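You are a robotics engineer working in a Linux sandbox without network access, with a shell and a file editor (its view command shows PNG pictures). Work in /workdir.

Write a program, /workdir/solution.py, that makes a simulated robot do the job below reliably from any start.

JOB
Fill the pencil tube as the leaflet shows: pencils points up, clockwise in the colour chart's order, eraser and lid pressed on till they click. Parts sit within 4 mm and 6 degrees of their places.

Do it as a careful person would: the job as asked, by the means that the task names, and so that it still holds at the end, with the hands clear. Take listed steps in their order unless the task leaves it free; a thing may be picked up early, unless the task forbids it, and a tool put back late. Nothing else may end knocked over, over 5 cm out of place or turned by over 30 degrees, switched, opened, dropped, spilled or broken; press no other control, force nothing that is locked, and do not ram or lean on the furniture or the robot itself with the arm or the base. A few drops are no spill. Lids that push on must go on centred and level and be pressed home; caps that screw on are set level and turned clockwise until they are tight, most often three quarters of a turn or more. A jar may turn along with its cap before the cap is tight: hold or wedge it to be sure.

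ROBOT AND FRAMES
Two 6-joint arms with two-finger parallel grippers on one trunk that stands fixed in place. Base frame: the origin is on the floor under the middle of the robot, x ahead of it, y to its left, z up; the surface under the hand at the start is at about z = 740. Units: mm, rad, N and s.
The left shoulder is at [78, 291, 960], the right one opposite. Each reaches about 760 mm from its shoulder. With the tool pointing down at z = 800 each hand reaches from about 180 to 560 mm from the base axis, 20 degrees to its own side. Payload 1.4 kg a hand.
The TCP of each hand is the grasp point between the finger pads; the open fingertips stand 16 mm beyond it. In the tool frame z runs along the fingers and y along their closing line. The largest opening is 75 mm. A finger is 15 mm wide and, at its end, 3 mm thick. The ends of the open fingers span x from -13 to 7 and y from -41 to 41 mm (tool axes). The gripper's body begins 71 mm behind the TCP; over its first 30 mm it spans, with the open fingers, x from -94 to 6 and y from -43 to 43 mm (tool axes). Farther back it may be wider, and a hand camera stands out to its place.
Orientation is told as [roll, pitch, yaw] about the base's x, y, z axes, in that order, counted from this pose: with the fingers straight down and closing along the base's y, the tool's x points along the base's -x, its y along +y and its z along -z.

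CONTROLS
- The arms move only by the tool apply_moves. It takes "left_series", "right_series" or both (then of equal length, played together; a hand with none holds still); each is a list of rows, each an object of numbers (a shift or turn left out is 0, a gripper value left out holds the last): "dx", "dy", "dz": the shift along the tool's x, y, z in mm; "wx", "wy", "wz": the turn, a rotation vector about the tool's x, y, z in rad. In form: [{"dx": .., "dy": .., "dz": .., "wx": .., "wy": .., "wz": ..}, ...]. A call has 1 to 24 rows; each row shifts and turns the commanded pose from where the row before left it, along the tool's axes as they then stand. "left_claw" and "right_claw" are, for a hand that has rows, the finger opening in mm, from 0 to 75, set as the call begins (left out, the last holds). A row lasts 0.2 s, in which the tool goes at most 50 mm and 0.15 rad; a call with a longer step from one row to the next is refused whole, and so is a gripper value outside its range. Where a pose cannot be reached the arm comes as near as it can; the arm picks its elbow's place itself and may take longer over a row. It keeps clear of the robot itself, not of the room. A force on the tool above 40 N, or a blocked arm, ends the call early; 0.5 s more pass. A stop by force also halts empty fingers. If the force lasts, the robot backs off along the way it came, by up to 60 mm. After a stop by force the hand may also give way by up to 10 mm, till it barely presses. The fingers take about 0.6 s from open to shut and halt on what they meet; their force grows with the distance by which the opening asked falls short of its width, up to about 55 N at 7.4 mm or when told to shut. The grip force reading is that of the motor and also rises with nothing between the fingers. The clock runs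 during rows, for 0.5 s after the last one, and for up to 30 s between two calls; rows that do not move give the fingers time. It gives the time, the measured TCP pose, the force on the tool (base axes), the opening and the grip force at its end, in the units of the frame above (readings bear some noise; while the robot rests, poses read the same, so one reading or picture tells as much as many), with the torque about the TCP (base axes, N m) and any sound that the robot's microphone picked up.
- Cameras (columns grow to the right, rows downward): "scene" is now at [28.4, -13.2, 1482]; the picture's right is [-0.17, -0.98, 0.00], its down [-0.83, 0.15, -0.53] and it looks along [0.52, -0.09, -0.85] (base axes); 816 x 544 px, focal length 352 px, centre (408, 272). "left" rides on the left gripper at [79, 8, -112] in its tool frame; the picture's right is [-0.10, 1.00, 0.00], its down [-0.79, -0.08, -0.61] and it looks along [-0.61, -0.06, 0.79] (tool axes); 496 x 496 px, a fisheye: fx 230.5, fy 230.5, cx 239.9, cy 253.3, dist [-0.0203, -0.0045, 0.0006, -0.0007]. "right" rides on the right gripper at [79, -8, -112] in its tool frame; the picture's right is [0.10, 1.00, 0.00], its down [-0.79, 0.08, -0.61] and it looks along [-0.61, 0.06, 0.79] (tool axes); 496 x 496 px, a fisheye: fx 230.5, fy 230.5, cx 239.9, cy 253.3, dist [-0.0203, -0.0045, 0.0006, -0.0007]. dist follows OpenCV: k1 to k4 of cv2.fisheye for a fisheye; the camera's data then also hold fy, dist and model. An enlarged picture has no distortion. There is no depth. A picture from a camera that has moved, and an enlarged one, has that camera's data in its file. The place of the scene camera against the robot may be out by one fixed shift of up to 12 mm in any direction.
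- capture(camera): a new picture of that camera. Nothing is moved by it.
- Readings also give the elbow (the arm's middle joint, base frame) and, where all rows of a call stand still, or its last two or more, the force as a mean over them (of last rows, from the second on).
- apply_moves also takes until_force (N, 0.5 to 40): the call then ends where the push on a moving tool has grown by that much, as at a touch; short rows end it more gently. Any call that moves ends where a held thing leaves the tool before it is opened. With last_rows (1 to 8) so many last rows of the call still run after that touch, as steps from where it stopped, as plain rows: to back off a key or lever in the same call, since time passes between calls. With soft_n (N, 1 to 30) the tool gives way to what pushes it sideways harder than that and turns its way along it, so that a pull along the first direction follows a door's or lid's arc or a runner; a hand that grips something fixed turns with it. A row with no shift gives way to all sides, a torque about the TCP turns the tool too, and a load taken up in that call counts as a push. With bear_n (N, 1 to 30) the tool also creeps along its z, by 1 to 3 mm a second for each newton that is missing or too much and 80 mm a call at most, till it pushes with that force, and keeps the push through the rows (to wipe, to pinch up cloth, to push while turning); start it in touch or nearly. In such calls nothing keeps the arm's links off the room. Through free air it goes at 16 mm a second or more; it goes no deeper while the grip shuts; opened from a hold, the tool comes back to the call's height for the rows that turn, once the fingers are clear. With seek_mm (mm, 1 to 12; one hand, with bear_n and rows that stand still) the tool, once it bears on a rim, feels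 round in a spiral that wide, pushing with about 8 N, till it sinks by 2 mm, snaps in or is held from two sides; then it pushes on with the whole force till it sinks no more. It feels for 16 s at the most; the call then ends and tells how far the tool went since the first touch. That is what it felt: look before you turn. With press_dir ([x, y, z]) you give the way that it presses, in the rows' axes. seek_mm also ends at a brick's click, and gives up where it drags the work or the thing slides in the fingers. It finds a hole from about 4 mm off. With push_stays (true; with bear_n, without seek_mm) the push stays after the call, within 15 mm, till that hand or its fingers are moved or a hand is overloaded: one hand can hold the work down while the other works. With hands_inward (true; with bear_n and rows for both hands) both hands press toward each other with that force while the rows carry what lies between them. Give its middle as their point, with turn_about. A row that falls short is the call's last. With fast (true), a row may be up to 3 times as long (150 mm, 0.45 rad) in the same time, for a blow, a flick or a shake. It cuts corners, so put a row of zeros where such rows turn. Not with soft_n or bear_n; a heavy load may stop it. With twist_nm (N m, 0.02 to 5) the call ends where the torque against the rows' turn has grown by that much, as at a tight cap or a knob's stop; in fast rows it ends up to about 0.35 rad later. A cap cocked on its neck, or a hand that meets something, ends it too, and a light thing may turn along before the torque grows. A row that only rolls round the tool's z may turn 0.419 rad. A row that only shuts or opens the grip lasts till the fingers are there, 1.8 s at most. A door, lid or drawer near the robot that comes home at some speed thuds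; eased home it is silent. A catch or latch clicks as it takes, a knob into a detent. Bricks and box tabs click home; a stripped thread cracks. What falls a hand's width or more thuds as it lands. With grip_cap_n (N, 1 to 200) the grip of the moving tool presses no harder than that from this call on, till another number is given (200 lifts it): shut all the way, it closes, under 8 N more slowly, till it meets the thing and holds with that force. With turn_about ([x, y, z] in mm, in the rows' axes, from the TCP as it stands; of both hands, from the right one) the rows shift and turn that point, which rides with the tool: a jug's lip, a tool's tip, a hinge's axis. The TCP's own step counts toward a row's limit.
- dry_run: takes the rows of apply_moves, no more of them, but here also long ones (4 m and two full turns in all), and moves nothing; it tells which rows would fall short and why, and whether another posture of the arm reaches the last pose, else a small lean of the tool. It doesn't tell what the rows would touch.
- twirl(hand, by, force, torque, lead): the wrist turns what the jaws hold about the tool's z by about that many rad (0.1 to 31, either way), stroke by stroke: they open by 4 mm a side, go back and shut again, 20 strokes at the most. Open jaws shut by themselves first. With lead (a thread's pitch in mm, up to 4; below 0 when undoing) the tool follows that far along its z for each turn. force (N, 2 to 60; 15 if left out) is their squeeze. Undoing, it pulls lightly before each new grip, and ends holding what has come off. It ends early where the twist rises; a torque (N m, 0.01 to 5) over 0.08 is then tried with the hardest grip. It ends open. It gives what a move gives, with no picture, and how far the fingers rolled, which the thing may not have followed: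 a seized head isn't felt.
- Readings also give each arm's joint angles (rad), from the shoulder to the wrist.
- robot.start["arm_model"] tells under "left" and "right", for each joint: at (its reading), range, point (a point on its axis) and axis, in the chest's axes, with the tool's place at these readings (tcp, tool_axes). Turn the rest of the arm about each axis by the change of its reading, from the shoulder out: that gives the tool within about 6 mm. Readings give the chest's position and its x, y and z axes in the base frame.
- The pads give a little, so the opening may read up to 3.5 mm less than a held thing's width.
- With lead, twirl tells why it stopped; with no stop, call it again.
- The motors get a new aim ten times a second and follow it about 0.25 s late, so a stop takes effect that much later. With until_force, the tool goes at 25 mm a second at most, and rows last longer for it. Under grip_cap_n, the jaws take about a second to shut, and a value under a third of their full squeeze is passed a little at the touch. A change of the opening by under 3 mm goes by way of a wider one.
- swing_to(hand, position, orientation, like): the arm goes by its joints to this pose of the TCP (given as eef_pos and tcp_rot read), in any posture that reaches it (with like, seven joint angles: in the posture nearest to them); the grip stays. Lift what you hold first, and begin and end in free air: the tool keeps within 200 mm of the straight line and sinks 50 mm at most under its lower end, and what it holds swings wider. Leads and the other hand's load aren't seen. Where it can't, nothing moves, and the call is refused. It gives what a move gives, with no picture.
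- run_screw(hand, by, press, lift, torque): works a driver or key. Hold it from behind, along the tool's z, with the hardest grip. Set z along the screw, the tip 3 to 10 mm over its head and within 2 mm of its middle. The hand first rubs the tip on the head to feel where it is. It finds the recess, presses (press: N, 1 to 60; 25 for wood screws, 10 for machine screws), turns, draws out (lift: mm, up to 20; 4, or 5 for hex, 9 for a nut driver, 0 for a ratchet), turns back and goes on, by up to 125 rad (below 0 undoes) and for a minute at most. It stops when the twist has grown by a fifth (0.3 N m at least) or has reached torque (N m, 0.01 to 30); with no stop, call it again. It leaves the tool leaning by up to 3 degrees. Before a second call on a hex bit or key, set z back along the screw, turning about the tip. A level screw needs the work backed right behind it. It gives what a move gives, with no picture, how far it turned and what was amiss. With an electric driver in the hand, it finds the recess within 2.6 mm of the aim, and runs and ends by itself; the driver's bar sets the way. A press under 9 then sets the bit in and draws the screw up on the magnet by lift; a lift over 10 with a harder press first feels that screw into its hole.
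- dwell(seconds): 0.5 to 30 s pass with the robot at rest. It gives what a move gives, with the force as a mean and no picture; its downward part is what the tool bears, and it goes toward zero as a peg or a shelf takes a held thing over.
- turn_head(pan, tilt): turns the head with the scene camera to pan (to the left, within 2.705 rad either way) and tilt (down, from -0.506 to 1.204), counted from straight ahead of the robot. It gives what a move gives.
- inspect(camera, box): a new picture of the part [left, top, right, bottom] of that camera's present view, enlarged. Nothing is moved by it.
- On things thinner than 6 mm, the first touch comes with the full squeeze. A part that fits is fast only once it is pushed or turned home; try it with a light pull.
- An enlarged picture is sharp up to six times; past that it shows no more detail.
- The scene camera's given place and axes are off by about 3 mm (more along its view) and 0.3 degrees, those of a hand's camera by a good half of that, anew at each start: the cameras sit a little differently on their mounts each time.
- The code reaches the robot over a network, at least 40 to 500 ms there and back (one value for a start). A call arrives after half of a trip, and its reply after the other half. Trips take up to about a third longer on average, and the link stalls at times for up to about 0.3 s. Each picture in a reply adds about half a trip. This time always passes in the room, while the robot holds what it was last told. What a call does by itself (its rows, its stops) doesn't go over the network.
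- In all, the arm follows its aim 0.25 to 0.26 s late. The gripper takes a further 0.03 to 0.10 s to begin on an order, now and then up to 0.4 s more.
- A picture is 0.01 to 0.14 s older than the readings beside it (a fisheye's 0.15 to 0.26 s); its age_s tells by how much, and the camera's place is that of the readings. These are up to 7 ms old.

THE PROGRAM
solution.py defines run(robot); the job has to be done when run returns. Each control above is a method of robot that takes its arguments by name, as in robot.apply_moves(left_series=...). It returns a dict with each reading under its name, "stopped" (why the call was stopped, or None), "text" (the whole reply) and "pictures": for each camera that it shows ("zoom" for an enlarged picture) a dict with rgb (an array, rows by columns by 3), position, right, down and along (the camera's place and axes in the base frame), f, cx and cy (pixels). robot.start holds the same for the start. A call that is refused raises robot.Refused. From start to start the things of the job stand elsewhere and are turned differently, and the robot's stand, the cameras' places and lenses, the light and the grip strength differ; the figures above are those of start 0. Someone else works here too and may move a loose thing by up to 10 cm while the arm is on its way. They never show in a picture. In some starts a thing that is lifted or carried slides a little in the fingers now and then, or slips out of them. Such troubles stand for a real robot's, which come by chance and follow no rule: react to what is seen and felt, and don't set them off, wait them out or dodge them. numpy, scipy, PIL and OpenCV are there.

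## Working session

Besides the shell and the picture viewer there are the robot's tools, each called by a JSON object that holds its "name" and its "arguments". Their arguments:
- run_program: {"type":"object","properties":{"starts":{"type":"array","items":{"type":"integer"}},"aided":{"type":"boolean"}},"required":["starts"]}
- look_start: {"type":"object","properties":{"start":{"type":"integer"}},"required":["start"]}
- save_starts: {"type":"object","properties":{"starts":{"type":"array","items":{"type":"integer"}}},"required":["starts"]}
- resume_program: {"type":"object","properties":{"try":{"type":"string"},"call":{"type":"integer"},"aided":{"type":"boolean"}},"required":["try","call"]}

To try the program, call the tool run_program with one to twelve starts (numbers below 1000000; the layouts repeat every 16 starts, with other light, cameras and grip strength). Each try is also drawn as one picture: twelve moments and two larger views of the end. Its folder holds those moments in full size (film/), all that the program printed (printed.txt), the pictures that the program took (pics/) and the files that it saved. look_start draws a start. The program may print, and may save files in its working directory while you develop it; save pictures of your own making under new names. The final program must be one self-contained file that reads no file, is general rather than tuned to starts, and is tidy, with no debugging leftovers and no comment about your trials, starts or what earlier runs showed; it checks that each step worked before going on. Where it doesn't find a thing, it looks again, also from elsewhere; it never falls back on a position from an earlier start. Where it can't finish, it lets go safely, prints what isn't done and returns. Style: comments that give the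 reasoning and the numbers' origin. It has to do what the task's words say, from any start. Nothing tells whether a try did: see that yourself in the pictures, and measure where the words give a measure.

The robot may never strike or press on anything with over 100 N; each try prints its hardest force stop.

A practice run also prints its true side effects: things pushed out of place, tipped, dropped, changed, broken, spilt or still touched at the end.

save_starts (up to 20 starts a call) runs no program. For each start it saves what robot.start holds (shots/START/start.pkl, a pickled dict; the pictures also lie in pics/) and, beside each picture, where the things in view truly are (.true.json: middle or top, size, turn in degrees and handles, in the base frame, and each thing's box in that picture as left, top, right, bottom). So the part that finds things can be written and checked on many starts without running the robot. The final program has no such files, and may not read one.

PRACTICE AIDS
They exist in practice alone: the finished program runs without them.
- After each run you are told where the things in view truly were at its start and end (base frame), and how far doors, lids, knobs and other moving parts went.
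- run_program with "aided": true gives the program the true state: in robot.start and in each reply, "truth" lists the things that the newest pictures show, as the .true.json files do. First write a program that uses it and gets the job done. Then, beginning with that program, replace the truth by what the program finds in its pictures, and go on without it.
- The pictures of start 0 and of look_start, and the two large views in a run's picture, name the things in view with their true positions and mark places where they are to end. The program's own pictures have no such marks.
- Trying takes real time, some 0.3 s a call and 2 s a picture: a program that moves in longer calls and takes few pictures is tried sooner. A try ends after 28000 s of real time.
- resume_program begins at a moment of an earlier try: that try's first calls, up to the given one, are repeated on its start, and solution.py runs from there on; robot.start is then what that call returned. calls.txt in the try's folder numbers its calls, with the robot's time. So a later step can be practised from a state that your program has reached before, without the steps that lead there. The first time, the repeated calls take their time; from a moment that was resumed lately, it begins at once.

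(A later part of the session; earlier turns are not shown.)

{"name": "run_program", "arguments": {"starts": [2], "aided": true}}

```text
start 2: the program ran to its end; ended at 5 s after 11 calls; force stops 0; side effects: none; picture: runs/002_start2/film.png
truly, at the start (base frame, mm): round stone holder middle [459.0, -99.0, 755.0], turned 98.0 degrees; short card tube middle [550.0, -284.0, 790.0], turned 104.0 degrees; ten-hole insert middle [378.0, -262.0, 796.0], turned 13.0 degrees; red drawing pencil middle [520.0, 151.0, 761.0], turned -90.0 degrees; orange drawing pencil middle [520.0, 55.0, 761.0], turned -90.0 degrees; yellow drawing pencil middle [520.0, 223.0, 761.0], turned -90.0 degrees; green drawing pencil middle [520.0, 103.0, 761.0], turned -90.0 degrees; teal drawing pencil middle [520.0, 7.0, 761.0], turned -90.0 degrees; blue drawing pencil middle [520.0, 175.0, 761.0], turned -90.0 degrees; purple drawing pencil middle [520.0, 79.0, 761.0], turned -90.0 degrees; pink drawing pencil middle [520.0, 199.0, 761.0], turned -90.0 degrees; brown drawing pencil middle [520.0, 31.0, 761.0], turned -90.0 degrees; black drawing pencil middle [520.0, 127.0, 761.0], turned -90.0 degrees; round cap eraser middle [649.0, -183.0, 752.0], turned 30.0 degrees; tall clear lid middle [422.0, -488.0, 801.0], turned -89.0 degrees; pencil tray middle [520.0, 115.0, 750.0], turned -90.0 degrees
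truly, at the end (base frame, mm): round stone holder middle [459.0, -99.0, 755.0], turned 98.0 degrees; short card tube middle [550.0, -284.0, 790.0], turned 104.0 degrees; ten-hole insert middle [378.0, -262.0, 796.0], turned 13.0 degrees; red drawing pencil middle [520.0, 151.0, 761.0], turned -90.0 degrees; orange drawing pencil middle [520.0, 55.0, 761.0], turned -90.0 degrees; yellow drawing pencil middle [520.0, 223.0, 761.0], turned -90.0 degrees; green drawing pencil middle [520.0, 103.0, 761.0], turned -90.0 degrees; teal drawing pencil middle [520.0, 7.0, 761.0], turned -90.0 degrees; blue drawing pencil middle [520.0, 175.0, 761.0], turned -90.0 degrees; purple drawing pencil middle [520.0, 79.0, 761.0], turned -90.0 degrees; pink drawing pencil middle [520.0, 199.0, 761.0], turned -90.0 degrees; brown drawing pencil middle [520.0, 31.0, 761.0], turned -90.0 degrees; black drawing pencil middle [520.0, 127.0, 761.0], turned -90.0 degrees; round cap eraser middle [649.0, -183.0, 752.0], turned 30.0 degrees; tall clear lid middle [422.0, -488.0, 801.0], turned -89.0 degrees; pencil tray middle [520.0, 115.0, 750.0], turned -90.0 degrees
 'rgb': (544, 816, 3)}
leafD 5.44 times; it has an f, cx and cy of its own {'position': array([  19.4,  -30.9, 1478.9]), 'right': array([-0.4269, -0.9043,  0.    ]), 'down': array([-0.7853,  0.3707, -0.4959]), 'along': array([ 0.4484, -0.2117, -0.8684]), 'f': 2066.9, 'cx': 342.7, 'cy': 1071.7, 'age_s': 0.022, 'rgb': (544, 816, 3)}
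chart 3.30 times; it has an f, cx and cy of its own {'position': array([  19.4,  -30.9, 1478.9]), 'right': array([-0.4269, -0.9043,  0.    ]), 'down': array([-0.7853,  0.3707, -0.4959]), 'along': array([ 0.4484, -0.2117, -0.8684]), 'f': 1252.7, 'cx': 1077.3, 'cy': 666.0, 'age_s': 0.031, 'rgb': (544, 816, 3)}
tray 4.19 times; it has an f, cx and cy of its own {'position': array([  19.4,  -30.9, 1478.9]), 'right': array([-0.4269, -0.9043,  0.    ]), 'down': array([-0.7853,  0.3707, -0.4959]), 'along': array([ 0.4484, -0.2117, -0.8684]), 'f': 1589.9, 'cx': 1037.8, 'cy': 217.6, 'age_s': 0.024, 'rgb': (544, 816, 3)}
holder 7.77 times; it has an f, cx and cy of its own {'position': array([  19.4,  -30.9, 1478.9]), 'right': array([-0.4269, -0.9043,  0.    ]), 'down': array([-0.7853,  0.3707, -0.4959]), 'along': array([ 0.4484, -0.2117, -0.8684]), 'f': 2952.8, 'cx': 819.9, 'cy': 365.3, 'age_s': 0.036, 'rgb': (544, 816, 3)}
tube 8.37 times; it has an f, cx and cy of its own {'position': array([  19.4,  -30.9, 1478.9]), 'right': array([-0.4269, -0.9043,  0.    ]), 'down': array([-0.7853,  0.3707, -0.4959]), 'along': array([ 0.4484, -0.2117, -0.8684]), 'f': 3179.9, 'cx': 370.3, 'cy': 895.5, 'age_s': 0.039, 'rgb': (544, 816, 3)}
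insert 9.07 times; it has an f, cx and cy of its own {'position': array([  19.4,  -30.9, 1478.9]), 'right': array([-0.4269, -0.9043,  0.    ]), 'down': array([-0.7853,  0.3707, -0.4959]), 'along': array([ 0.4484, -0.2117, -0.8684]), 'f': 3444.9, 'cx': 163.2, 'cy': 380.8, 'age_s': 0.038, 'rgb': (544, 816, 3)}
lid 7.25 times; it has an f, cx and cy of its own {'position': array([  19.4,  -30.9, 1478.9]), 'right': array([-0.4269, -0.9043,  0.    ]), 'down': array([-0.7853,  0.3707, -0.4959]), 'along': array([ 0.4484, -0.2117, -0.8684]), 'f': 2755.9, 'cx': -368.1, 'cy': 776.1, 'age_s': 0.038, 'rgb': (544, 816, 3)}
eraser 16.00 times; it has an f, cx and cy of its own {'position': array([  19.4,  -30.9, 1478.9]), 'right': array([-0.4269, -0.9043,  0.    ]), 'down': array([-0.7853,  0.3707, -0.4959]), 'along': array([ 0.4484, -0.2117, -0.8684]), 'f': 6079.2, 'cx': 1216.0, 'cy': 1504.0, 'age_s': 0.03, 'rgb': (544, 816, 3)}
```

```bash
cd /workdir; ls runs/002_start2 runs/002_start2/*/; cat runs/002_start2/calls.txt; python3 -c "
import cv2,numpy as np
d='runs/002_start2/'
L=lambda n:cv2.imread(d+n+'.png')
cv2.imwrite('v/a.jpg',np.vstack([np.hstack([L('leafA'),L('leafB')]),np.hstack([L('leafC'),L('leafD')])]),[1,92])
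cv2.imwrite('v/b.jpg',np.vstack([np.hstack([L('chart'),L('tray')]),np.hstack([L('holder'),L('tube')])]),[1,92])
cv2.imwrite('v/c.jpg',np.hstack([L('insert')[:,130:690],L('lid')[:,130:690],L('eraser')[:,200:620]]),[1,92])
"
```

```text
runs/002_start2:
calls.txt
chart.png
eraser.png
film
film.png
holder.png
insert.png
leafA.png
leafB.png
leafC.png
leafD.png
lid.png
pics
printed.txt
solution.py
tray.png
tube.png

runs/002_start2/film/:
00_0s.png
01_0s.png
02_0s.png
03_5s.png
04_5s.png
05_5s.png
06_5s.png
07_5s.png
08_5s.png
09_5s.png
10_5s.png
11_5s.png

runs/002_start2/pics/:
000_left.json
000_left.png
000_right.json
000_right.png
000_scene.json
000_scene.png
001_zoom.json
001_zoom.png
002_zoom.json
002_zoom.png
003_zoom.json
003_zoom.png
004_zoom.json
004_zoom.png
005_zoom.json
005_zoom.png
006_zoom.json
006_zoom.png
007_zoom.json
007_zoom.png
008_zoom.json
008_zoom.png
009_zoom.json
009_zoom.png
010_zoom.json
010_zoom.png
011_zoom.json
011_zoom.png
1 0.1 s inspect
2 0.5 s inspect
3 1.0 s inspect
4 1.5 s inspect
5 1.9 s inspect
6 2.4 s inspect
7 3.0 s inspect
8 3.4 s inspect
9 4.0 s inspect
10 4.5 s inspect
11 5.1 s inspect
```

View /workdir/v/a.jpg

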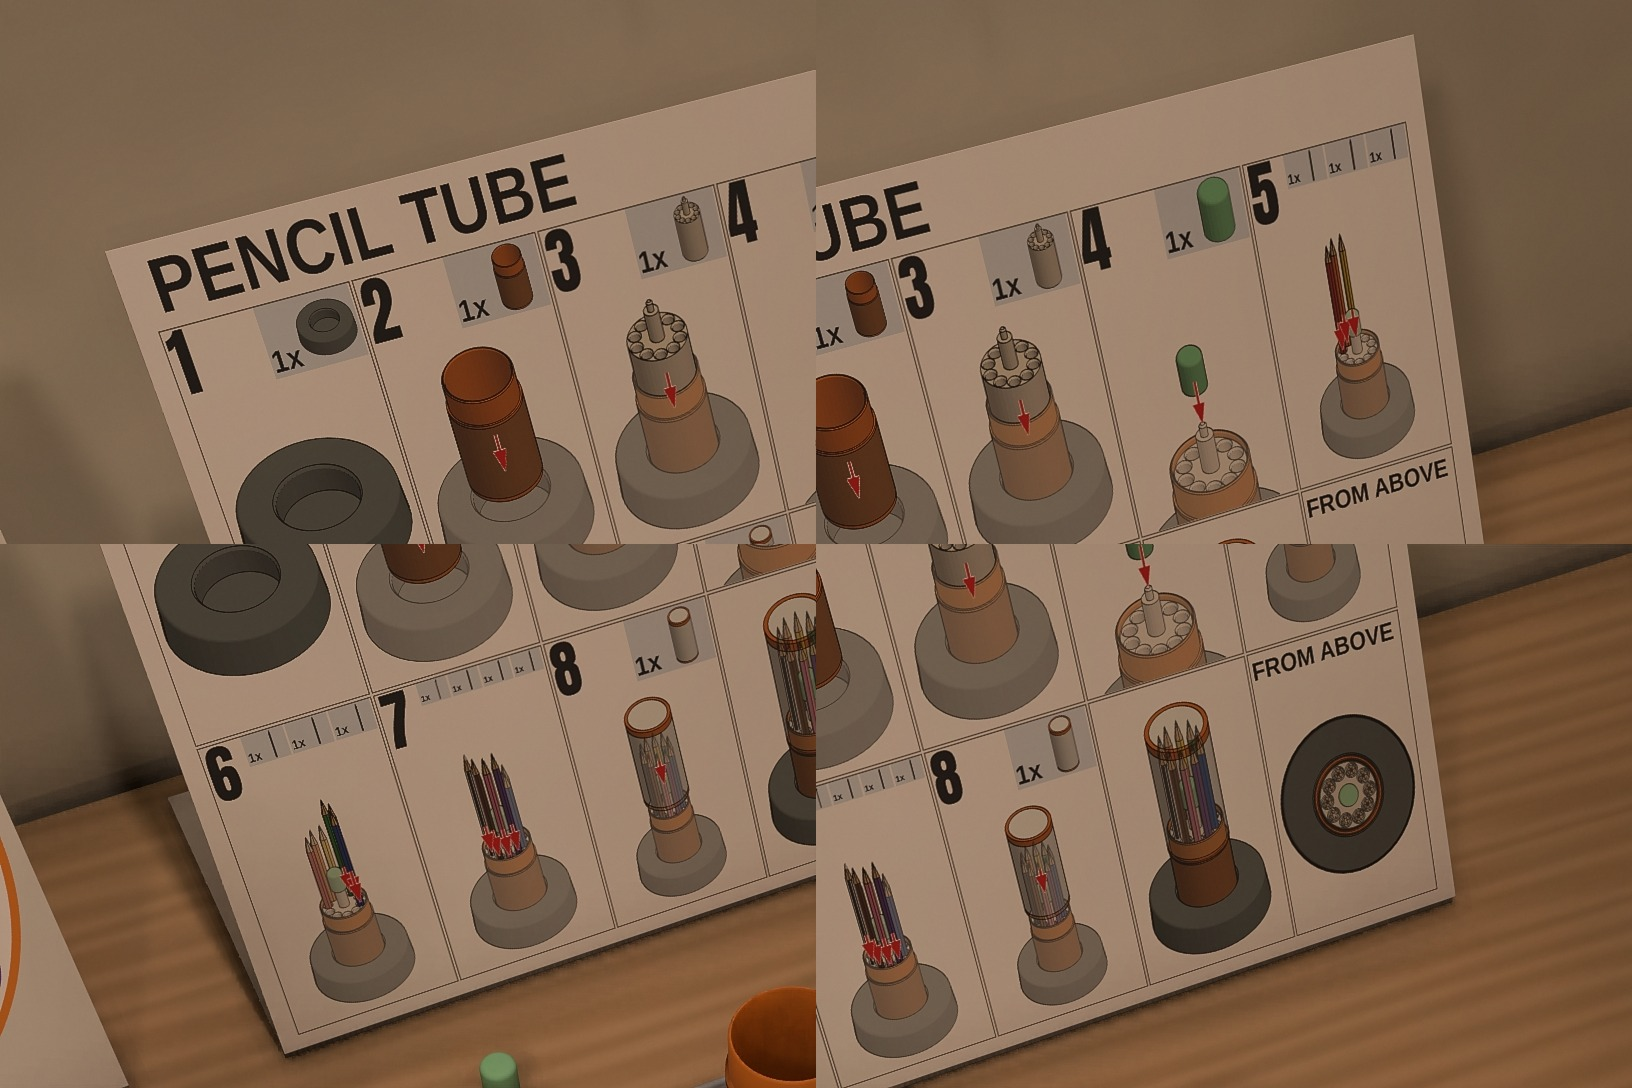

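View /workdir/v/b.jpg

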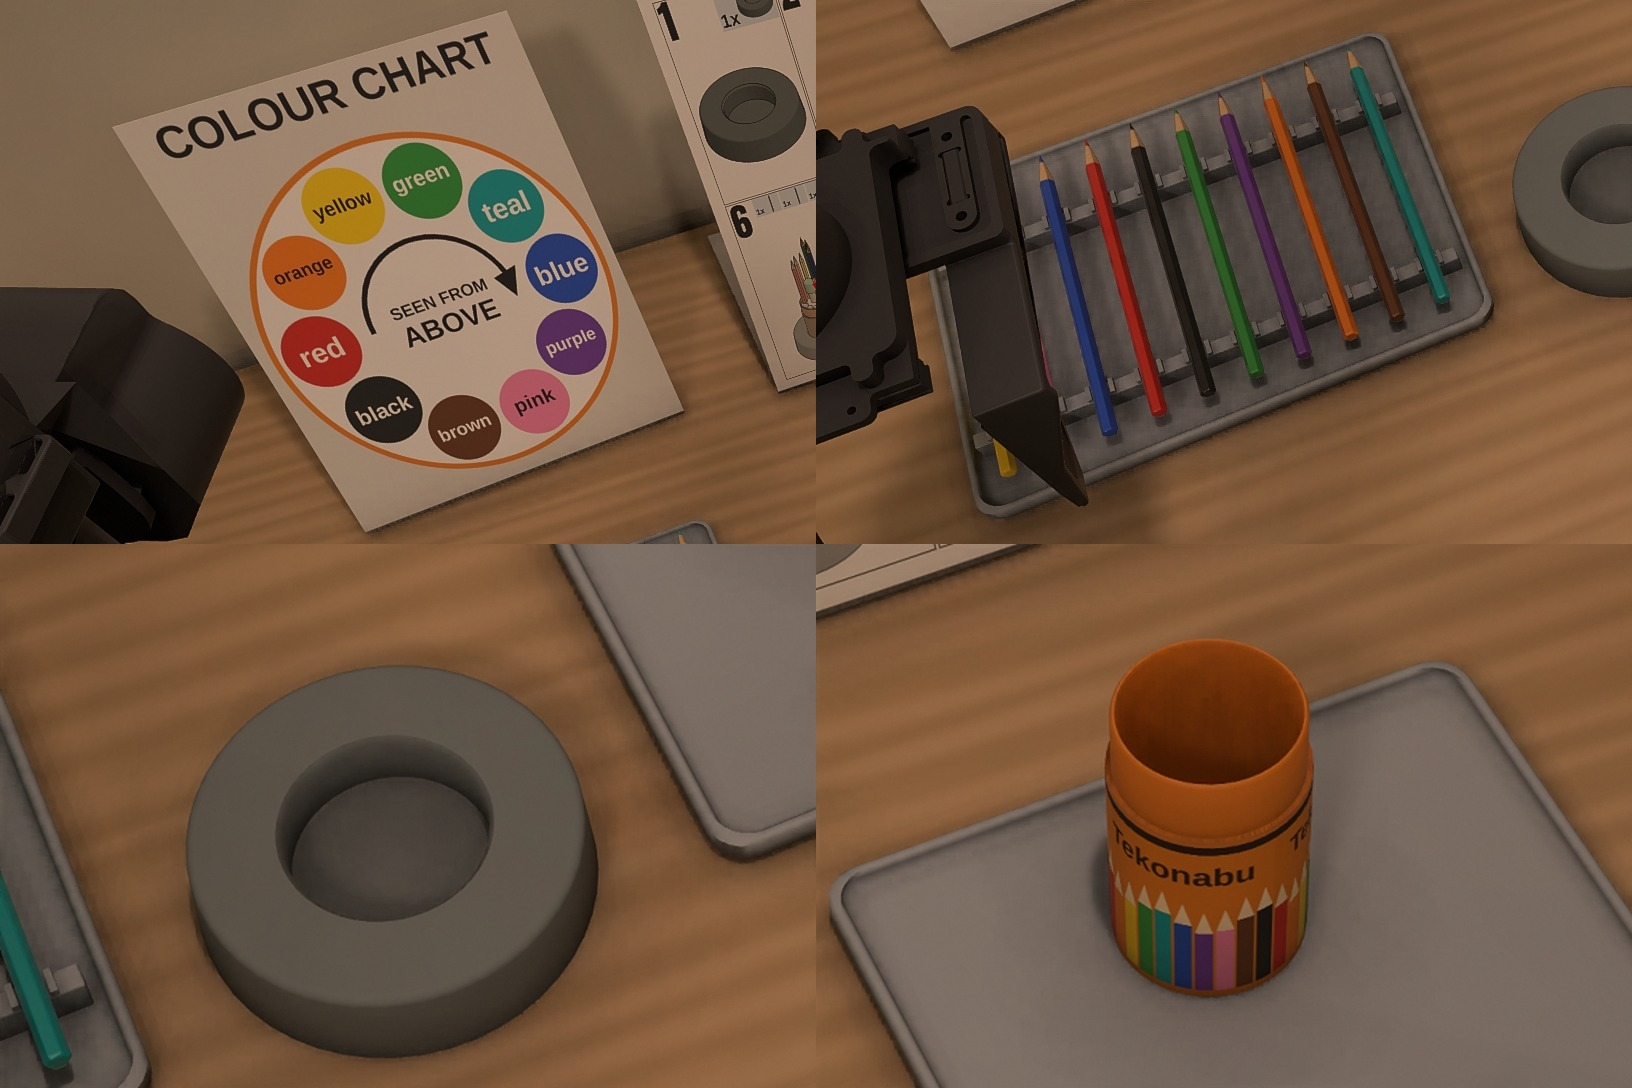

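View /workdir/v/c.jpg

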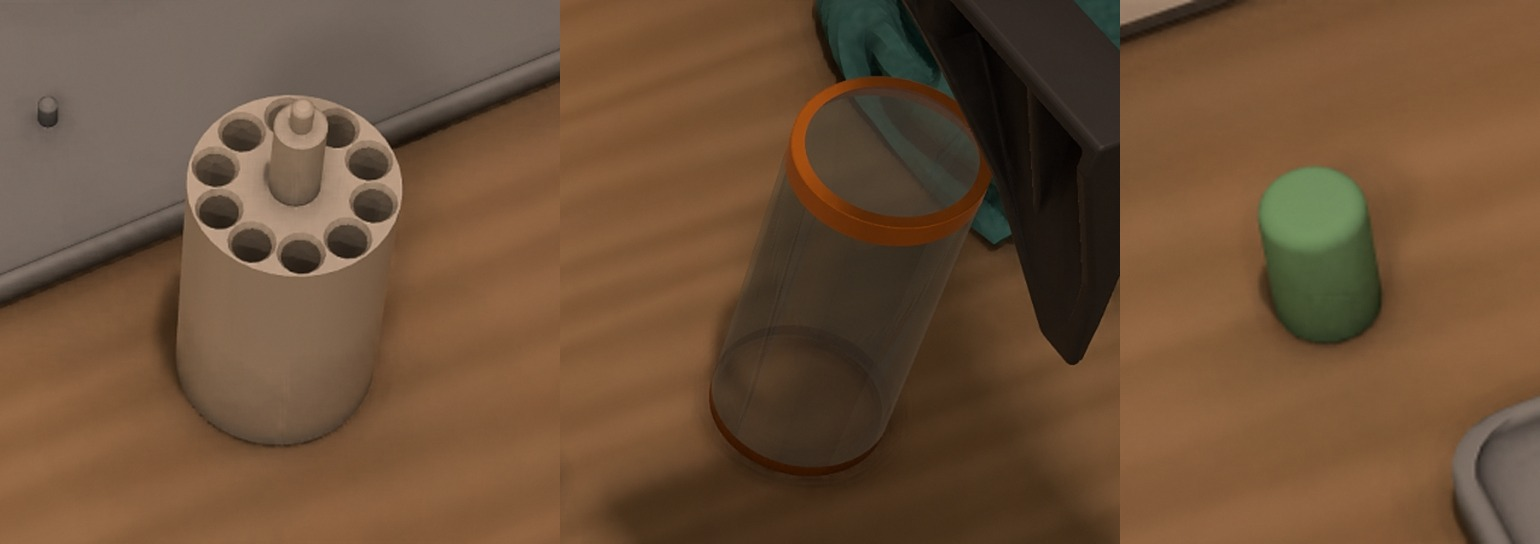

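View /workdir/runs/002_start2/film.png

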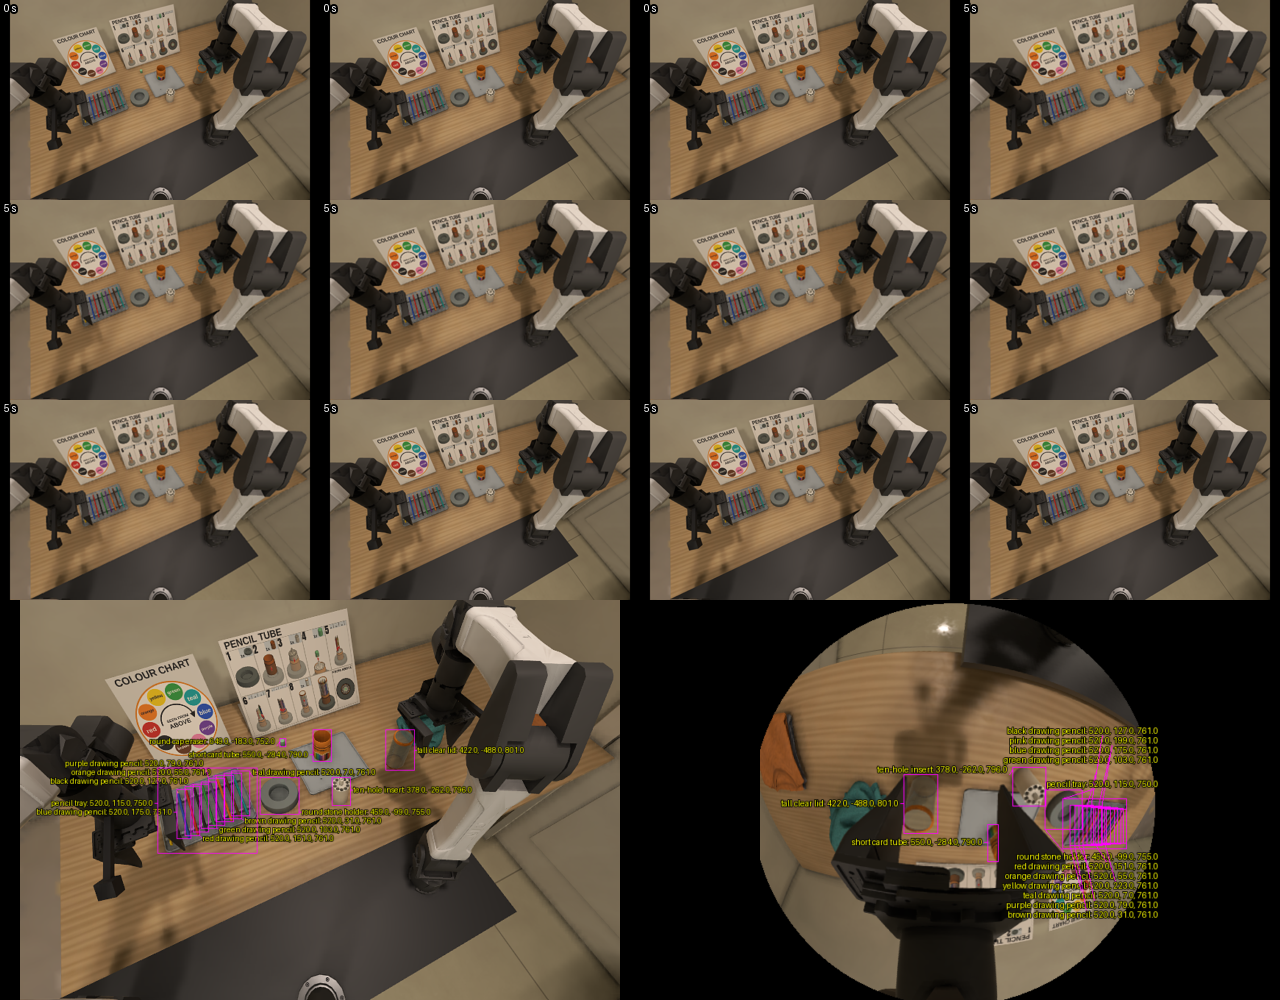

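```bash
mkdir -p /workdir/dev && cd /workdir/dev && cat > kin0.py <<'E'
import pickle,numpy as np
from scipy.spatial.transform import Rotation as Rot
np.set_printoptions(precision=3,suppress=True,linewidth=200)
for s in (0,2,9,8):
  d=pickle.load(open(f'../shots/{s}/start.pkl','rb'))
  print(s,d['chest position'],d['chest axes'],d['head pan, tilt'],d['pictures']['scene']['position'],d['pictures']['scene']['f'])
  for side in ('left','right'):
    m=d['arm_model'][side]
    P=np.array(m['point']);A=np.array(m['axis']);q=np.array(m['at'])
    # take the model back to q = (0,0,-,0,0,pi/2,0)
    tgt=np.array([0,0,0,0,0,np.pi/2,0]); T=np.eye(4);PP=[];AA=[]
    for i in range(7):
        PP.append(T[:3,:3]@P[i]+T[:3,3]);AA.append(T[:3,:3]@A[i])
        if i==2: continue
        R=Rot.from_rotvec(A[i]/np.linalg.norm(A[i])*(tgt[i]-q[i])).as_matrix();M=np.eye(4);M[:3,:3]=R;M[:3,3]=P[i]-R@P[i];T=T@M
    if s==0: print(np.array(PP),np.array(AA))
    print(side,T[:3,:3]@m['tcp']+T[:3,3],(T[:3,:3]@np.array(m['tool_axes']).T).ravel(), d[side+'_eef_pos'],d[side+'_tcp_rot'])
    p=d['pictures'][side];r=d[side+'_tcp_rot'];R=Rot.from_euler('xyz',r).as_matrix()@np.diag([-1,1,-1])
    print('   cam',R.T@(p['position']-d[side+'_eef_pos']),R.T@p['right'],R.T@p['along'],p['f'],p['cx'],p['cy'],p['dist'])
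E
python3 kin0.py
```

```text
0 [-0.1, 0.0, 960.0] [[1.0, 0.0, 0.0], [0.0, 1.0, 0.0], [0.0, 0.0, 1.0]] [-0.175, 1.009] [  28.4  -13.2 1482. ] 352.4
[[ 60.    300.    -40.9  ]
 [ 79.991 300.022   0.   ]
 [ 79.991 300.022   0.   ]
 [ 79.995 299.956 264.027]
 [ 19.968 299.984 509.024]
 [-19.513 299.939 583.096]
 [ 19.95  300.008 618.326]] [[ 0.  0. -1.]
 [ 0.  1.  0.]
 [ 0.  0.  0.]
 [ 0.  1.  0.]
 [ 0.  1.  0.]
 [-1.  0. -0.]
 [ 0. -0. -1.]]
left [ 63.997 300.033 749.348] [ 1. -0. -0.  0.  1.  0.  0. -0.  1.] [295.5, 155.2, 999.6] [-0.011, 0.0, -0.006]
   cam [  78.453    7.391 -112.588] [-0.097  0.995 -0.002] [-0.61  -0.058  0.791] 230.5 239.9 253.3 [-0.02  -0.004  0.001 -0.001]
[[  60.    -300.     -40.9  ]
 [  80.048 -299.984    0.   ]
 [  80.048 -299.984    0.   ]
 [  80.036 -299.976  263.971]
 [  20.051 -300.001  508.934]
 [ -19.487 -300.04   582.887]
 [  20.043 -300.063  618.237]] [[ 0.  0.  1.]
 [-0.  1.  0.]
 [ 0.  0.  0.]
 [-0.  1. -0.]
 [-0.  1.  0.]
 [ 1.  0. -0.]
 [ 0. -0.  1.]]
right [  64.046 -300.04   749.242] [ 1. -0.  0.  0.  1. -0. -0.  0.  1.] [308.3, -123.5, 991.4] [0.013, 0.002, 0.009]
   cam [  79.212   -7.723 -112.852] [0.099 0.995 0.001] [-0.61  0.06  0.79] 230.5 239.9 253.3 [-0.02  -0.004  0.001 -0.001]
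2 [-0.1, 0.1, 960.1] [[1.0, 0.0, 0.0], [0.0, 1.0, 0.0], [0.0, 0.0, 1.0]] [-0.442, 1.052] [  19.4  -30.9 1478.9] 379.9
left [ 63.924 299.977 749.215] [ 1. -0.  0.  0.  1. -0. -0.  0.  1.] [289.4, 165.7, 998.3] [-0.009, 0.004, -0.003]
   cam [  78.576    7.455 -112.358] [-0.099  0.995 -0.   ] [-0.609 -0.06   0.791] 230.5 239.9 253.3 [-0.02  -0.004  0.001 -0.001]
right [  63.962 -299.98   749.427] [ 1. -0. -0.  0.  1.  0. -0. -0.  1.] [276.5, -444.3, 997.3] [-0.009, 0.007, -0.007]
   cam [  78.85    -7.363 -112.889] [0.096 0.995 0.   ] [-0.609  0.058  0.791] 230.5 239.9 253.3 [-0.02  -0.004  0.001 -0.001]
9 [0.1, -0.1, 960.0] [[1.0, -0.0002, 0.0], [0.0002, 1.0, 0.0], [0.0, 0.0, 1.0]] [0.077, 0.824] [  41.4    6.7 1497.1] 313.7
left [ 63.997 299.987 749.261] [ 1.  0. -0. -0.  1.  0.  0. -0.  1.] [282.8, 354.8, 994.5] [0.007, -0.004, -0.016]
   cam [  79.466    7.308 -112.27 ] [-0.097  0.995 -0.   ] [-0.609 -0.059  0.791] 230.5 239.9 253.3 [-0.02  -0.004  0.001 -0.001]
right [  64.02  -300.011  749.213] [ 1.  0.  0. -0.  1. -0. -0. -0.  1.] [271.4, -9.9, 965.4] [0.004, -0.004, 0.014]
   cam [  78.772   -7.74  -112.848] [0.098 0.995 0.001] [-0.609  0.059  0.791] 230.5 239.9 253.3 [-0.02  -0.004  0.001 -0.001]
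8 [-0.2, 0.0, 960.1] [[1.0, 0.0, 0.0], [0.0, 1.0, 0.0], [0.0, 0.0, 1.0]] [-0.457, 0.838] [  31.9  -38.4 1496. ] 306.2
left [ 64.019 300.039 749.312] [ 1.  0.  0. -0.  1.  0. -0. -0.  1.] [263.3, 459.6, 961.5] [0.002, 0.016, 0.007]
   cam [  78.761    7.664 -112.539] [-0.097  0.995 -0.001] [-0.61  -0.058  0.79 ] 230.5 239.9 253.3 [-0.02  -0.004  0.001 -0.001]
right [  64.058 -300.011  749.267] [ 1.  0. -0. -0.  1.  0. -0. -0.  1.] [263.1, -466.4, 999.9] [-0.003, 0.002, -0.009]
   cam [  79.16    -7.949 -112.619] [ 0.098  0.995 -0.001] [-0.609  0.061  0.791] 230.5 239.9 253.3 [-0.02  -0.004  0.001 -0.001]
```

```bash
cd /workdir/dev && cat > base.py <<'E'
import numpy as np, pickle, time, os, sys
from scipy.spatial.transform import Rotation as Rot
np.set_printoptions(precision=3,suppress=True,linewidth=200)
R0=np.diag([-1.,1,-1])
def rv(v): return Rot.from_rotvec(v).as_matrix()
def lg(R): return Rot.from_matrix(R).as_rotvec()
def rpy2R(r): return Rot.from_euler('xyz',r).as_matrix()@R0
def R2rpy(R): return Rot.from_matrix(R@R0).as_euler('xyz')
X,Y,Z=np.eye(3)
SG={'right':1,'left':-1}
LO=np.array([-2.583,-1.536,0.24,-1.536,-1.536,-2.059]);HI=np.array([3.019,2.059,3.054,1.536,1.536,2.059])
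def q_of(r,side):
    a=np.array(r[side+'_joint angles']);s=SG[side]
    return np.array([s*a[0],a[1],a[3],a[4],s*(a[5]-np.pi/2),s*a[6]])
def fk(side,q,full=False):
    p=np.array([60,-300.*SG[side],960]);R=np.eye(3);pts=[];ax=[]
    for a,qq,d in zip((Z,Y,Y,Y,X,Z),q,([20,0,0],[0,0,264],[-60,0,245],[0,0,74],[0,0,0],[44,0,166.3])):
        pts.append(p);ax.append(R@a)
        R=R@rv(a*qq);p=p+R@np.array(d,float)
    return (p,R,np.array(pts),np.array(ax)) if full else (p,R)
def ik(side,p,R):
    W=p-R@[44,0,166.3]-[60,-300*SG[side],960]
    q1=np.arctan2(W[1],W[0]);M=rv(-Z*q1)@R
    z=M[:,2];q5=-np.arcsin(z[1]);t=np.arctan2(z[0],z[2])
    N=rv(-X*q5)@rv(-Y*t)@M;q6=np.arctan2(N[1,0],N[0,0])
    r=np.hypot(W[0],W[1])-20-74*np.sin(t);h=W[2]-74*np.cos(t)
    L1,L2=264,np.hypot(60,245);D=np.hypot(r,h)
    c=(D*D-L1*L1-L2*L2)/(2*L1*L2)
    if abs(c)>1: return None
    e=np.arccos(c);q2=np.arctan2(r,h)-np.arctan2(L2*np.sin(e),L1+L2*c);q3=e+np.arctan2(60,245)
    q4=(t-q2-q3+np.pi)%(2*np.pi)-np.pi
    return np.array([q1,q2,q3,q4,q5,q6])
def margin(side,p,R):
    q=ik(side,p,R)
    return -9 if q is None else min((q-LO).min(),(HI-q).min())
def ori(az,tilt,roll=0):
    "tool leaning by tilt from straight down toward azimuth az"
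    return rv(Z*az)@rv(-Y*tilt)@R0@rv(Z*roll)
def pose(r,side): return np.array(r[side+'_eef_pos']),rpy2R(r[side+'_tcp_rot'])
def rows(p0,Ra,p1,Rb,step=45,ang=0.14):
    w=lg(Ra.T@Rb);n=int(max(1,np.ceil(np.linalg.norm(p1-p0)/step),np.ceil(np.linalg.norm(w)/ang)))
    out=[]
    for i in range(n):
        d=(Ra@rv(w*i/n)).T@(p1-p0)/n
        out.append(dict(zip(('dx','dy','dz','wx','wy','wz'),map(float,[*d,*(w/n)]))))
    return out
class Arm:
    def __init__(s,robot,side):
        s.robot=robot;s.side=side;s.r=robot.start;s.p,s.R=pose(s.r,side)
    def go(s,p,R=None,step=45,ang=.14,still=0,**kw):
        R=s.R if R is None else R;p=np.array(p,float)
        rs=rows(s.p,s.R,p,R,step,ang)+[{}]*still
        if 'claw' in kw: kw[s.side+'_claw']=kw.pop('claw')
        for i in range(0,len(rs),24):
            s.r=s.robot.apply_moves(**{s.side+'_series':rs[i:i+24]},**kw)
        s.p,s.R=p,R
        return s.r
    def err(s):
        p,R=pose(s.r,s.side);return p-s.p,np.degrees(lg(R@s.R.T))
E
cat > ../solution.py <<'E'
import sys,os,socket,time
sys.path.insert(0,'/workdir/dev')
def run(robot):
    print(os.getcwd(),socket.gethostname(),os.cpu_count(),os.path.exists('/workdir/dev/base.py'))
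    from base import np,Arm,ori,pose,q_of,fk,ik,pickle,margin
    A=Arm(robot,'right');log=[]
    t0=time.time()
    r=A.go([450,-200,980],ori(0.3,0.7))
    print(r['text'],r.keys(),r['pictures'].keys(),time.time()-t0)
    print(A.err())
    r=robot.dwell(seconds=1.0);A.r=r;print(A.err(),time.time()-t0)
    for d in ([1,0,0],[1,0,0],[1,0,0],[1,0,0],[1,0,0],[-1,0,0],[-1,0,0],[-1,0,0],[-1,0,0],[-1,0,0],[-2,0,0],[-2,0,0],[-2,0,0],[-2,0,0])+([0,1,0],)*6+([0,-2,0],)*8+([0,0,1],)*6+([0,0,-2],)*8:
        r=A.go(A.p+d)
        print(d,r['time'],pose(r,'right')[0],*A.err(),r['right_force'],round(time.time()-t0,1))
E
```

```text
(no output)
```

{"name": "run_program", "arguments": {"starts": [2], "aided": true}}

```text
start 2: the program ran to its end; ended at 37 s after 44 calls; force stops 0; side effects: none; picture: runs/003_start2/film.png
truly, at the start (base frame, mm): round stone holder middle [459.0, -99.0, 755.0], turned 98.0 degrees; short card tube middle [550.0, -284.0, 790.0], turned 104.0 degrees; ten-hole insert middle [378.0, -262.0, 796.0], turned 13.0 degrees; red drawing pencil middle [520.0, 151.0, 761.0], turned -90.0 degrees; orange drawing pencil middle [520.0, 55.0, 761.0], turned -90.0 degrees; yellow drawing pencil middle [520.0, 223.0, 761.0], turned -90.0 degrees; green drawing pencil middle [520.0, 103.0, 761.0], turned -90.0 degrees; teal drawing pencil middle [520.0, 7.0, 761.0], turned -90.0 degrees; blue drawing pencil middle [520.0, 175.0, 761.0], turned -90.0 degrees; purple drawing pencil middle [520.0, 79.0, 761.0], turned -90.0 degrees; pink drawing pencil middle [520.0, 199.0, 761.0], turned -90.0 degrees; brown drawing pencil middle [520.0, 31.0, 761.0], turned -90.0 degrees; black drawing pencil middle [520.0, 127.0, 761.0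], turned -90.0 degrees; round cap eraser middle [649.0, -183.0, 752.0], turned 30.0 degrees; tall clear lid middle [422.0, -488.0, 801.0], turned -89.0 degrees; pencil tray middle [520.0, 115.0, 750.0], turned -90.0 degrees
truly, at the end (base frame, mm): round stone holder middle [459.0, -99.0, 755.0], turned 98.0 degrees; short card tube middle [550.0, -284.0, 790.0], turned 104.0 degrees; ten-hole insert middle [378.0, -262.0, 796.0], turned 13.0 degrees; red drawing pencil middle [520.0, 151.0, 761.0], turned -90.0 degrees; orange drawing pencil middle [520.0, 55.0, 761.0], turned -90.0 degrees; yellow drawing pencil middle [520.0, 223.0, 761.0], turned -90.0 degrees; green drawing pencil middle [520.0, 103.0, 761.0], turned -90.0 degrees; teal drawing pencil middle [520.0, 7.0, 761.0], turned -90.0 degrees; blue drawing pencil middle [520.0, 175.0, 761.0], turned -90.0 degrees; purple drawing pencil middle [520.0, 79.0, 761.0], turned -90.0 degrees; pink drawing pencil middle [520.0, 199.0, 761.0], turned -90.0 degrees; brown drawing pencil middle [520.0, 31.0, 761.0], turned -90.0 degrees; black drawing pencil middle [520.0, 127.0, 761.0], turned -90.0 degrees; round cap eraser middle [649.0, -183.0, 752.0], turned 30.0 degrees; tall clear lid middle [422.0, -488.0, 801.0], turned -89.0 degrees; tube tray middle [515.0, -290.0, 747.0], turned -90.0 degrees
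 1, 0] 18.1 [ 441.8 -198.   973.8] [-0.2 -2.  -6.2] [-0.189  1.501  0.447] [2.0, -0.2, -0.3] 19.1
[0, 1, 0] 18.9 [ 441.8 -197.9  973.8] [-0.2 -2.9 -6.2] [-0.189  1.501  0.447] [3.6, -0.6, 0.8] 19.9
[0, 1, 0] 19.7 [ 440.9 -195.9  973.9] [-1.1 -1.9 -6.1] [-0.232  1.488  0.468] [2.8, 0.6, 0.5] 20.7
[0, -2, 0] 20.4 [ 441.2 -196.5  973.6] [-0.8 -0.5 -6.4] [-0.232  1.488  0.468] [4.0, 0.0, 1.3] 21.4
[0, -2, 0] 21.2 [ 441.3 -197.   973.7] [-0.7  1.  -6.3] [-0.232  1.488  0.411] [5.3, 1.8, 1.9] 22.2
[0, -2, 0] 22.2 [ 441.5 -198.1  974.9] [-0.5  1.9 -5.1] [-0.213  1.434  0.296] [5.6, 1.1, 2.1] 23.2
[0, -2, 0] 22.9 [ 440.6 -198.9  974.9] [-1.4  3.1 -5.1] [-0.195  1.379  0.182] [4.8, 2.6, 1.4] 24.5
[0, -2, 0] 23.7 [ 441.1 -201.4  975.1] [-0.9  2.6 -4.9] [-0.191  1.38  -0.105] [5.2, 1.4, 1.8] 25.3
[0, -2, 0] 24.5 [ 441.7 -203.4  975.4] [-0.3  2.6 -4.6] [-0.216  1.312 -0.255] [5.4, 2.5, 1.5] 26.1
[0, -2, 0] 25.3 [ 441.7 -206.6  974.7] [-0.3  1.4 -5.3] [-0.402  1.315 -0.344] [4.9, 1.9, 1.6] 26.9
[0, -2, 0] 26.1 [ 441.7 -208.   974.9] [-0.3  2.  -5.1] [-0.402  1.315 -0.344] [4.5, 1.8, 1.6] 27.7
[0, 0, 1] 26.8 [ 441.7 -208.1  974.9] [-0.3  1.9 -6.1] [-0.402  1.315 -0.344] [4.3, 1.7, 2.2] 28.5
[0, 0, 1] 27.6 [ 441.7 -208.1  974.9] [-0.3  1.9 -7.1] [-0.402  1.315 -0.344] [3.0, 1.8, 1.4] 29.3
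[0, 0, 1] 28.4 [ 441.7 -208.2  975. ] [-0.3  1.8 -8. ] [-0.402  1.315 -0.344] [3.7, 1.9, -0.2] 30.5
[0, 0, 1] 29.2 [ 441.7 -208.3  975.1] [-0.3  1.7 -8.9] [-0.402  1.315 -0.344] [2.3, 1.3, -0.3] 31.3
[0, 0, 1] 29.9 [ 441.7 -208.3  975.2] [-0.3  1.7 -9.8] [-0.402  1.315 -0.344] [2.6, 2.5, -0.9] 32.1
[0, 0, 1] 30.7 [ 441.7 -208.4  975.3] [ -0.3   1.6 -10.7] [-0.402  1.315 -0.344] [3.0, 1.5, -1.9] 32.9
[0, 0, -2] 31.5 [ 441.8 -208.4  975.3] [-0.2  1.6 -8.7] [-0.386  1.26  -0.344] [2.1, 2.1, -2.0] 33.7
[0, 0, -2] 32.3 [ 441.8 -208.5  975.3] [-0.2  1.5 -6.7] [-0.47   1.234 -0.417] [3.1, 1.9, -0.2] 34.6
[0, 0, -2] 33.1 [ 441.7 -208.4  975.3] [-0.3  1.6 -4.7] [-0.47   1.234 -0.417] [3.5, 1.9, 1.8] 35.4
[0, 0, -2] 33.9 [ 440.2 -208.8  972.7] [-1.8  1.2 -5.3] [-0.469  1.534 -0.401] [4.9, 2.3, 1.2] 36.8
[0, 0, -2] 34.7 [ 439.7 -209.   970.8] [-2.3  1.  -5.2] [-0.502  1.644 -0.401] [5.6, 3.1, 1.7] 37.6
[0, 0, -2] 35.5 [ 439.5 -209.1  969. ] [-2.5  0.9 -5. ] [-0.469  1.534 -0.401] [4.2, 1.9, 1.8] 38.4
[0, 0, -2] 36.2 [ 441.  -208.6  968.8] [-1.   1.4 -3.2] [-0.436  1.125 -0.474] [4.1, 2.3, 2.0] 39.3
[0, 0, -2] 37.0 [ 440.7 -208.7  967.7] [-1.3  1.3 -2.3] [-0.436  1.125 -0.474] [4.2, 2.3, 1.5] 40.1
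```

```bash
cd /workdir; head -50 runs/003_start2/printed.txt | cut -c1-700; ls runs/003_start2/pics | head
```

```text
/workdir/runs/003_start2 vm 2 True
time: 2.5
left_eef_pos: [289.5, 165.9, 998.3]
left_tcp_rot: [-0.009, 0.004, -0.003]
left_force: [0.0, 0.2, 0.3]
left_ft_torque: [-0.02, 0.01, -0.02]
left_width: 74.8
left_gripper_force: 0.1
left_joint angles: [0.45, 0.126, 0.0, 1.62, 1.396, 1.56, 0.447]
left_elbow: [107.7, 278.1, 1221.5]
right_eef_pos: [443.0, -202.5, 983.7]
right_tcp_rot: [0.007, -0.67, 0.314]
right_force: [0.9, -0.1, 1.7]
right_ft_torque: [-0.09, 0.09, 0.03]
right_width: 74.9
right_gripper_force: 0.0
right_joint angles: [0.232, 0.037, 0.0, 1.871, 0.565, 1.511, -0.065]
right_elbow: [90.7, -292.9, 1224.7]
right joints allow a turn about the tool's z of: [2.094, -2.094]
chest position: [-0.1, 0.1, 960.1]
chest axes: [[1.0, 0.0, 0.0], [0.0, 1.0, 0.0], [0.0, 0.0, 1.0]]
head pan, tilt: [-0.442, 1.052] dict_keys(['stopped', 'text', 'time', 'left_eef_pos', 'left_tcp_rot', 'left_force', 'left_ft_torque', 'left_width', 'left_gripper_force', 'left_joint angles', 'left_elbow', 'right_eef_pos', 'right_tcp_rot', 'right_force', 'right_ft_torque', 'right_width', 'right_gripper_force', 'right_joint angles', 'right_elbow', "right joints allow a turn about the tool's z of", 'chest position', 'chest axes', 'head pan, tilt', 'truth', 'pictures']) dict_keys([]) 2.0232694149017334
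(array([-7. , -2.5,  3.7]), array([-0.223,  1.732,  1.056]))
(array([ 1.1, -0.5,  7.9]), array([ 0.238, -0.466,  0.59 ])) 3.3556835651397705
[1, 0, 0] 4.8 [ 451.  -200.5  987.8] [ 0.  -0.5  7.8] [ 0.238 -0.466  0.59 ] [-0.1, -1.1, 1.8] 4.1
[1, 0, 0] 5.6 [ 451.1 -200.5  986.9] [-0.9 -0.5  6.9] [ 0.204 -0.356  0.59 ] [-2.1, -0.2, 0.1] 4.9
[1, 0, 0] 6.4 [ 451.1 -200.5  986.9] [-1.9 -0.5  6.9] [ 0.204 -0.356  0.59 ] [-1.7, -0.5, 0.9] 6.3
[1, 0, 0] 7.2 [ 451.3 -200.9  985.6] [-2.7 -0.9  5.6] [ 0.11  -0.206  0.553] [-2.0, -0.8, 1.2] 7.1
[1, 0, 0] 7.9 [ 451.6 -200.4  984.6] [-3.4 -0.4  4.6] [ 0.076 -0.096  0.553] [-2.6, -0.4, 0.3] 8.0
[-1, 0, 0] 8.7 [ 451.6 -200.4  984.6] [-2.4 -0.4  4.6] [ 0.076 -0.096  0.553] [-1.2, 0.0, 1.5] 8.7
[-1, 0, 0] 9.5 [ 451.6 -200.4  984.6] [-1.4 -0.4  4.6] [ 0.076 -0.096  0.553] [-0.4, -0.3, 0.8] 9.5
[-1, 0, 0] 10.3 [ 451.5 -200.4  984.7] [-0.5 -0.4  4.7] [ 0.076 -0.096  0.553] [0.7, -0.7, 1.7] 10.3
[-1, 0, 0] 11.1 [ 451.4 -200.2  984.7] [ 0.4 -0.2  4.7] [0.084 0.026 0.589] [2.1, -0.5, 2.1] 11.0
[-1, 0, 0] 11.8 [ 450.5 -200.3  983.8] [ 0.5 -0.3  3.8] [0.091 0.149 0.626] [2.6, -0.6, 3.2] 12.4
[-2, 0, 0] 12.6 [ 449.1 -200.8  981.7] [ 1.1 -0.8  1.7] [0.006 0.422 0.511] [4.2, -0.2, 2.6] 13.2
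[-2, 0, 0] 13.4 [ 448.1 -200.8  980.1] [ 2.1 -0.8  0.1] [-0.079  0.696  0.454] [3.6, 1.8, 1.9] 13.8
[-2, 0, 0] 14.2 [ 444.8 -201.4  975.4] [ 0.8 -1.4 -4.6] [-0.181  1.324  0.411] [5.7, -0.5, 2.2] 14.6
[-2, 0, 0] 15.0 [ 443.4 -201.8  973.9] [ 1.4 -1.8 -6.1] [-0.265  1.598  0.353] [5.3, 1.5, 1.8] 15.4
[0, 1, 0] 15.8 [ 442.6 -201.1  973.8] [ 0.6 -2.1 -6.2] [-0.232  1.488  0.411] [5.9, -0.2, 0.9] 16.2
[0, 1, 0] 16.6 [ 442.4 -200.   973.9] [ 0.4 -2.  -6.1] [-0.232  1.488  0.411] [4.0, -0.6, 2.0] 17.1
[0, 1, 0] 17.3 [ 441.9 -199.   973.7] [-0.1 -2.  -6.3] [-0.232  1.488  0.468] [4.2, 0.2, 0.5] 18.4
[0, 1, 0] 18.1 [ 441.8 -198.   973.8] [-0.2 -2.  -6.2] [-0.189  1.501  0.447] [2.0, -0.2, -0.3] 19.1
[0, 1, 0] 18.9 [ 441.8 -197.9  973.8] [-0.2 -2.9 -6.2] [-0.189  1.501  0.447] [3.6, -0.6, 0.8] 19.9
[0, 1, 0] 19.7 [ 440.9 -195.9  973.9] [-1.1 -1.9 -6.1] [-0.232  1.488  0.468] [2.8, 0.6, 0.5] 20.7
[0, -2, 0] 20.4 [ 441.2 -196.5  973.6] [-0.8 -0.5 -6.4] [-0.232  1.488  0.468] [4.0, 0.0, 1.3] 21.4
[0, -2, 0] 21.2 [ 441.3 -197.   973.7] [-0.7  1.  -6.3] [-0.232  1.488  0.411] [5.3, 1.8, 1.9] 22.2
[0, -2, 0] 22.2 [ 441.5 -198.1  974.9] [-0.5  1.9 -5.1] [-0.213  1.434  0.296] [5.6, 1.1, 2.1] 23.2
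[0, -2, 0] 22.9 [ 440.6 -198.9  974.9] [-1.4  3.1 -5.1] [-0.195  1.379  0.182] [4.8, 2.6, 1.4] 24.5
[0, -2, 0] 23.7 [ 441.1 -201.4  975.1] [-0.9  2.6 -4.9] [-0.191  1.38  -0.105] [5.2, 1.4, 1.8] 25.3
[0, -2, 0] 24.5 [ 441.7 -203.4  975.4] [-0.3  2.6 -4.6] [-0.216  1.312 -0.255] [5.4, 2.5, 1.5] 26.1
000_left.json
000_left.png
000_right.json
000_right.png
000_scene.json
000_scene.png
```

```bash
cd /workdir && cat >> dev/base.py <<'E'
def project(cam,P):
    P=np.atleast_2d(P)-cam['position'];x,y,z=P@cam['right'],P@cam['down'],P@cam['along']
    if cam.get('model')=='fisheye':
        r=np.hypot(x,y)+1e-12;t=np.arctan2(r,z);k=cam['dist'];td=t*(1+k[0]*t**2+k[1]*t**4+k[2]*t**6+k[3]*t**8)
        return np.stack([cam['cx']+cam['f']*td*x/r,cam['cy']+cam['f']*td*y/r],-1)
    return np.stack([cam['cx']+cam['f']*x/z,cam['cy']+cam['f']*y/z],-1)
def truth(r):
    t=r['truth']
    if isinstance(t,dict): t=t.get('things',t)
    return t
E
cat > solution.py <<'E'
import sys,os,time
sys.path.insert(0,'/workdir/dev')
from base import *
from PIL import Image
def run(robot):
    print(str(robot.start['truth'])[:600])
    A=Arm(robot,'right');B=Arm(robot,'left');log=[]
    def snap(tag,cam,P=None,half=42):
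        t0=time.time()
        r=robot.capture(camera=cam);c=r['pictures'][cam]
        log.append((tag,cam,{k:v for k,v in r.items()},A.p,A.R,B.p,B.R))
        if P is not None:
            u,v=project(c,np.array(P,float))[0]
            r=robot.inspect(camera=cam,box=[int(u-half),int(v-half),int(u+half),int(v+half)])
            z=r['pictures']['zoom'];log.append((tag+'z',cam,r,A.p,A.R,B.p,B.R))
            Image.fromarray(z['rgb']).save(tag+'.png')
            print(tag,r['text'],{k:v for k,v in z.items() if k!='rgb'},z['rgb'].shape,time.time()-t0)
    def look(tag,P,tilt,d,half=50,off=30):
        P=np.array(P,float);az=np.arctan2(P[1]+300,P[0]-60);R=ori(az,tilt)
        p=P-R@np.array([off,0,d]);print(tag,p,margin('right',p,R))
        A.go([A.p[0],A.p[1],1000]);A.go([p[0],p[1],1000],R);A.go(p,R,still=3)
        snap(tag,'right',P,half)
    look('lid',[422,-488,820],.9,110,70)
    look('insert',[378,-262,835],.6,60,50)
    look('tube',[550,-284,810],.9,80,60)
    look('eraser',[649,-183,752],.8,130,42,20)
    look('holder',[459,-99,770],.4,90,80)
    look('rack',[520,20,760],.7,90,70)
    A.go([400,-100,1000]);A.go([470,-100,950],ori(.5,1.2),still=3,claw=20)
    snap('grip1','scene',A.p-A.R[:,2]*60,70)
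    B.go([330,100,1000],ori(-.8,.7),still=3)
    snap('grip2','left',A.p-A.R[:,2]*60,90)
    snap('grip3','right',A.p,70)
    A.go(A.p,claw=75,still=4)
    snap('grip4','right',A.p,90)
    A.go(A.p,claw=0,still=4)
    snap('grip5','right',A.p,42)
    snap('grip6','left',A.p,42)
    pickle.dump(log,open('log.pkl','wb'))
E
```

```text
(no output)
```

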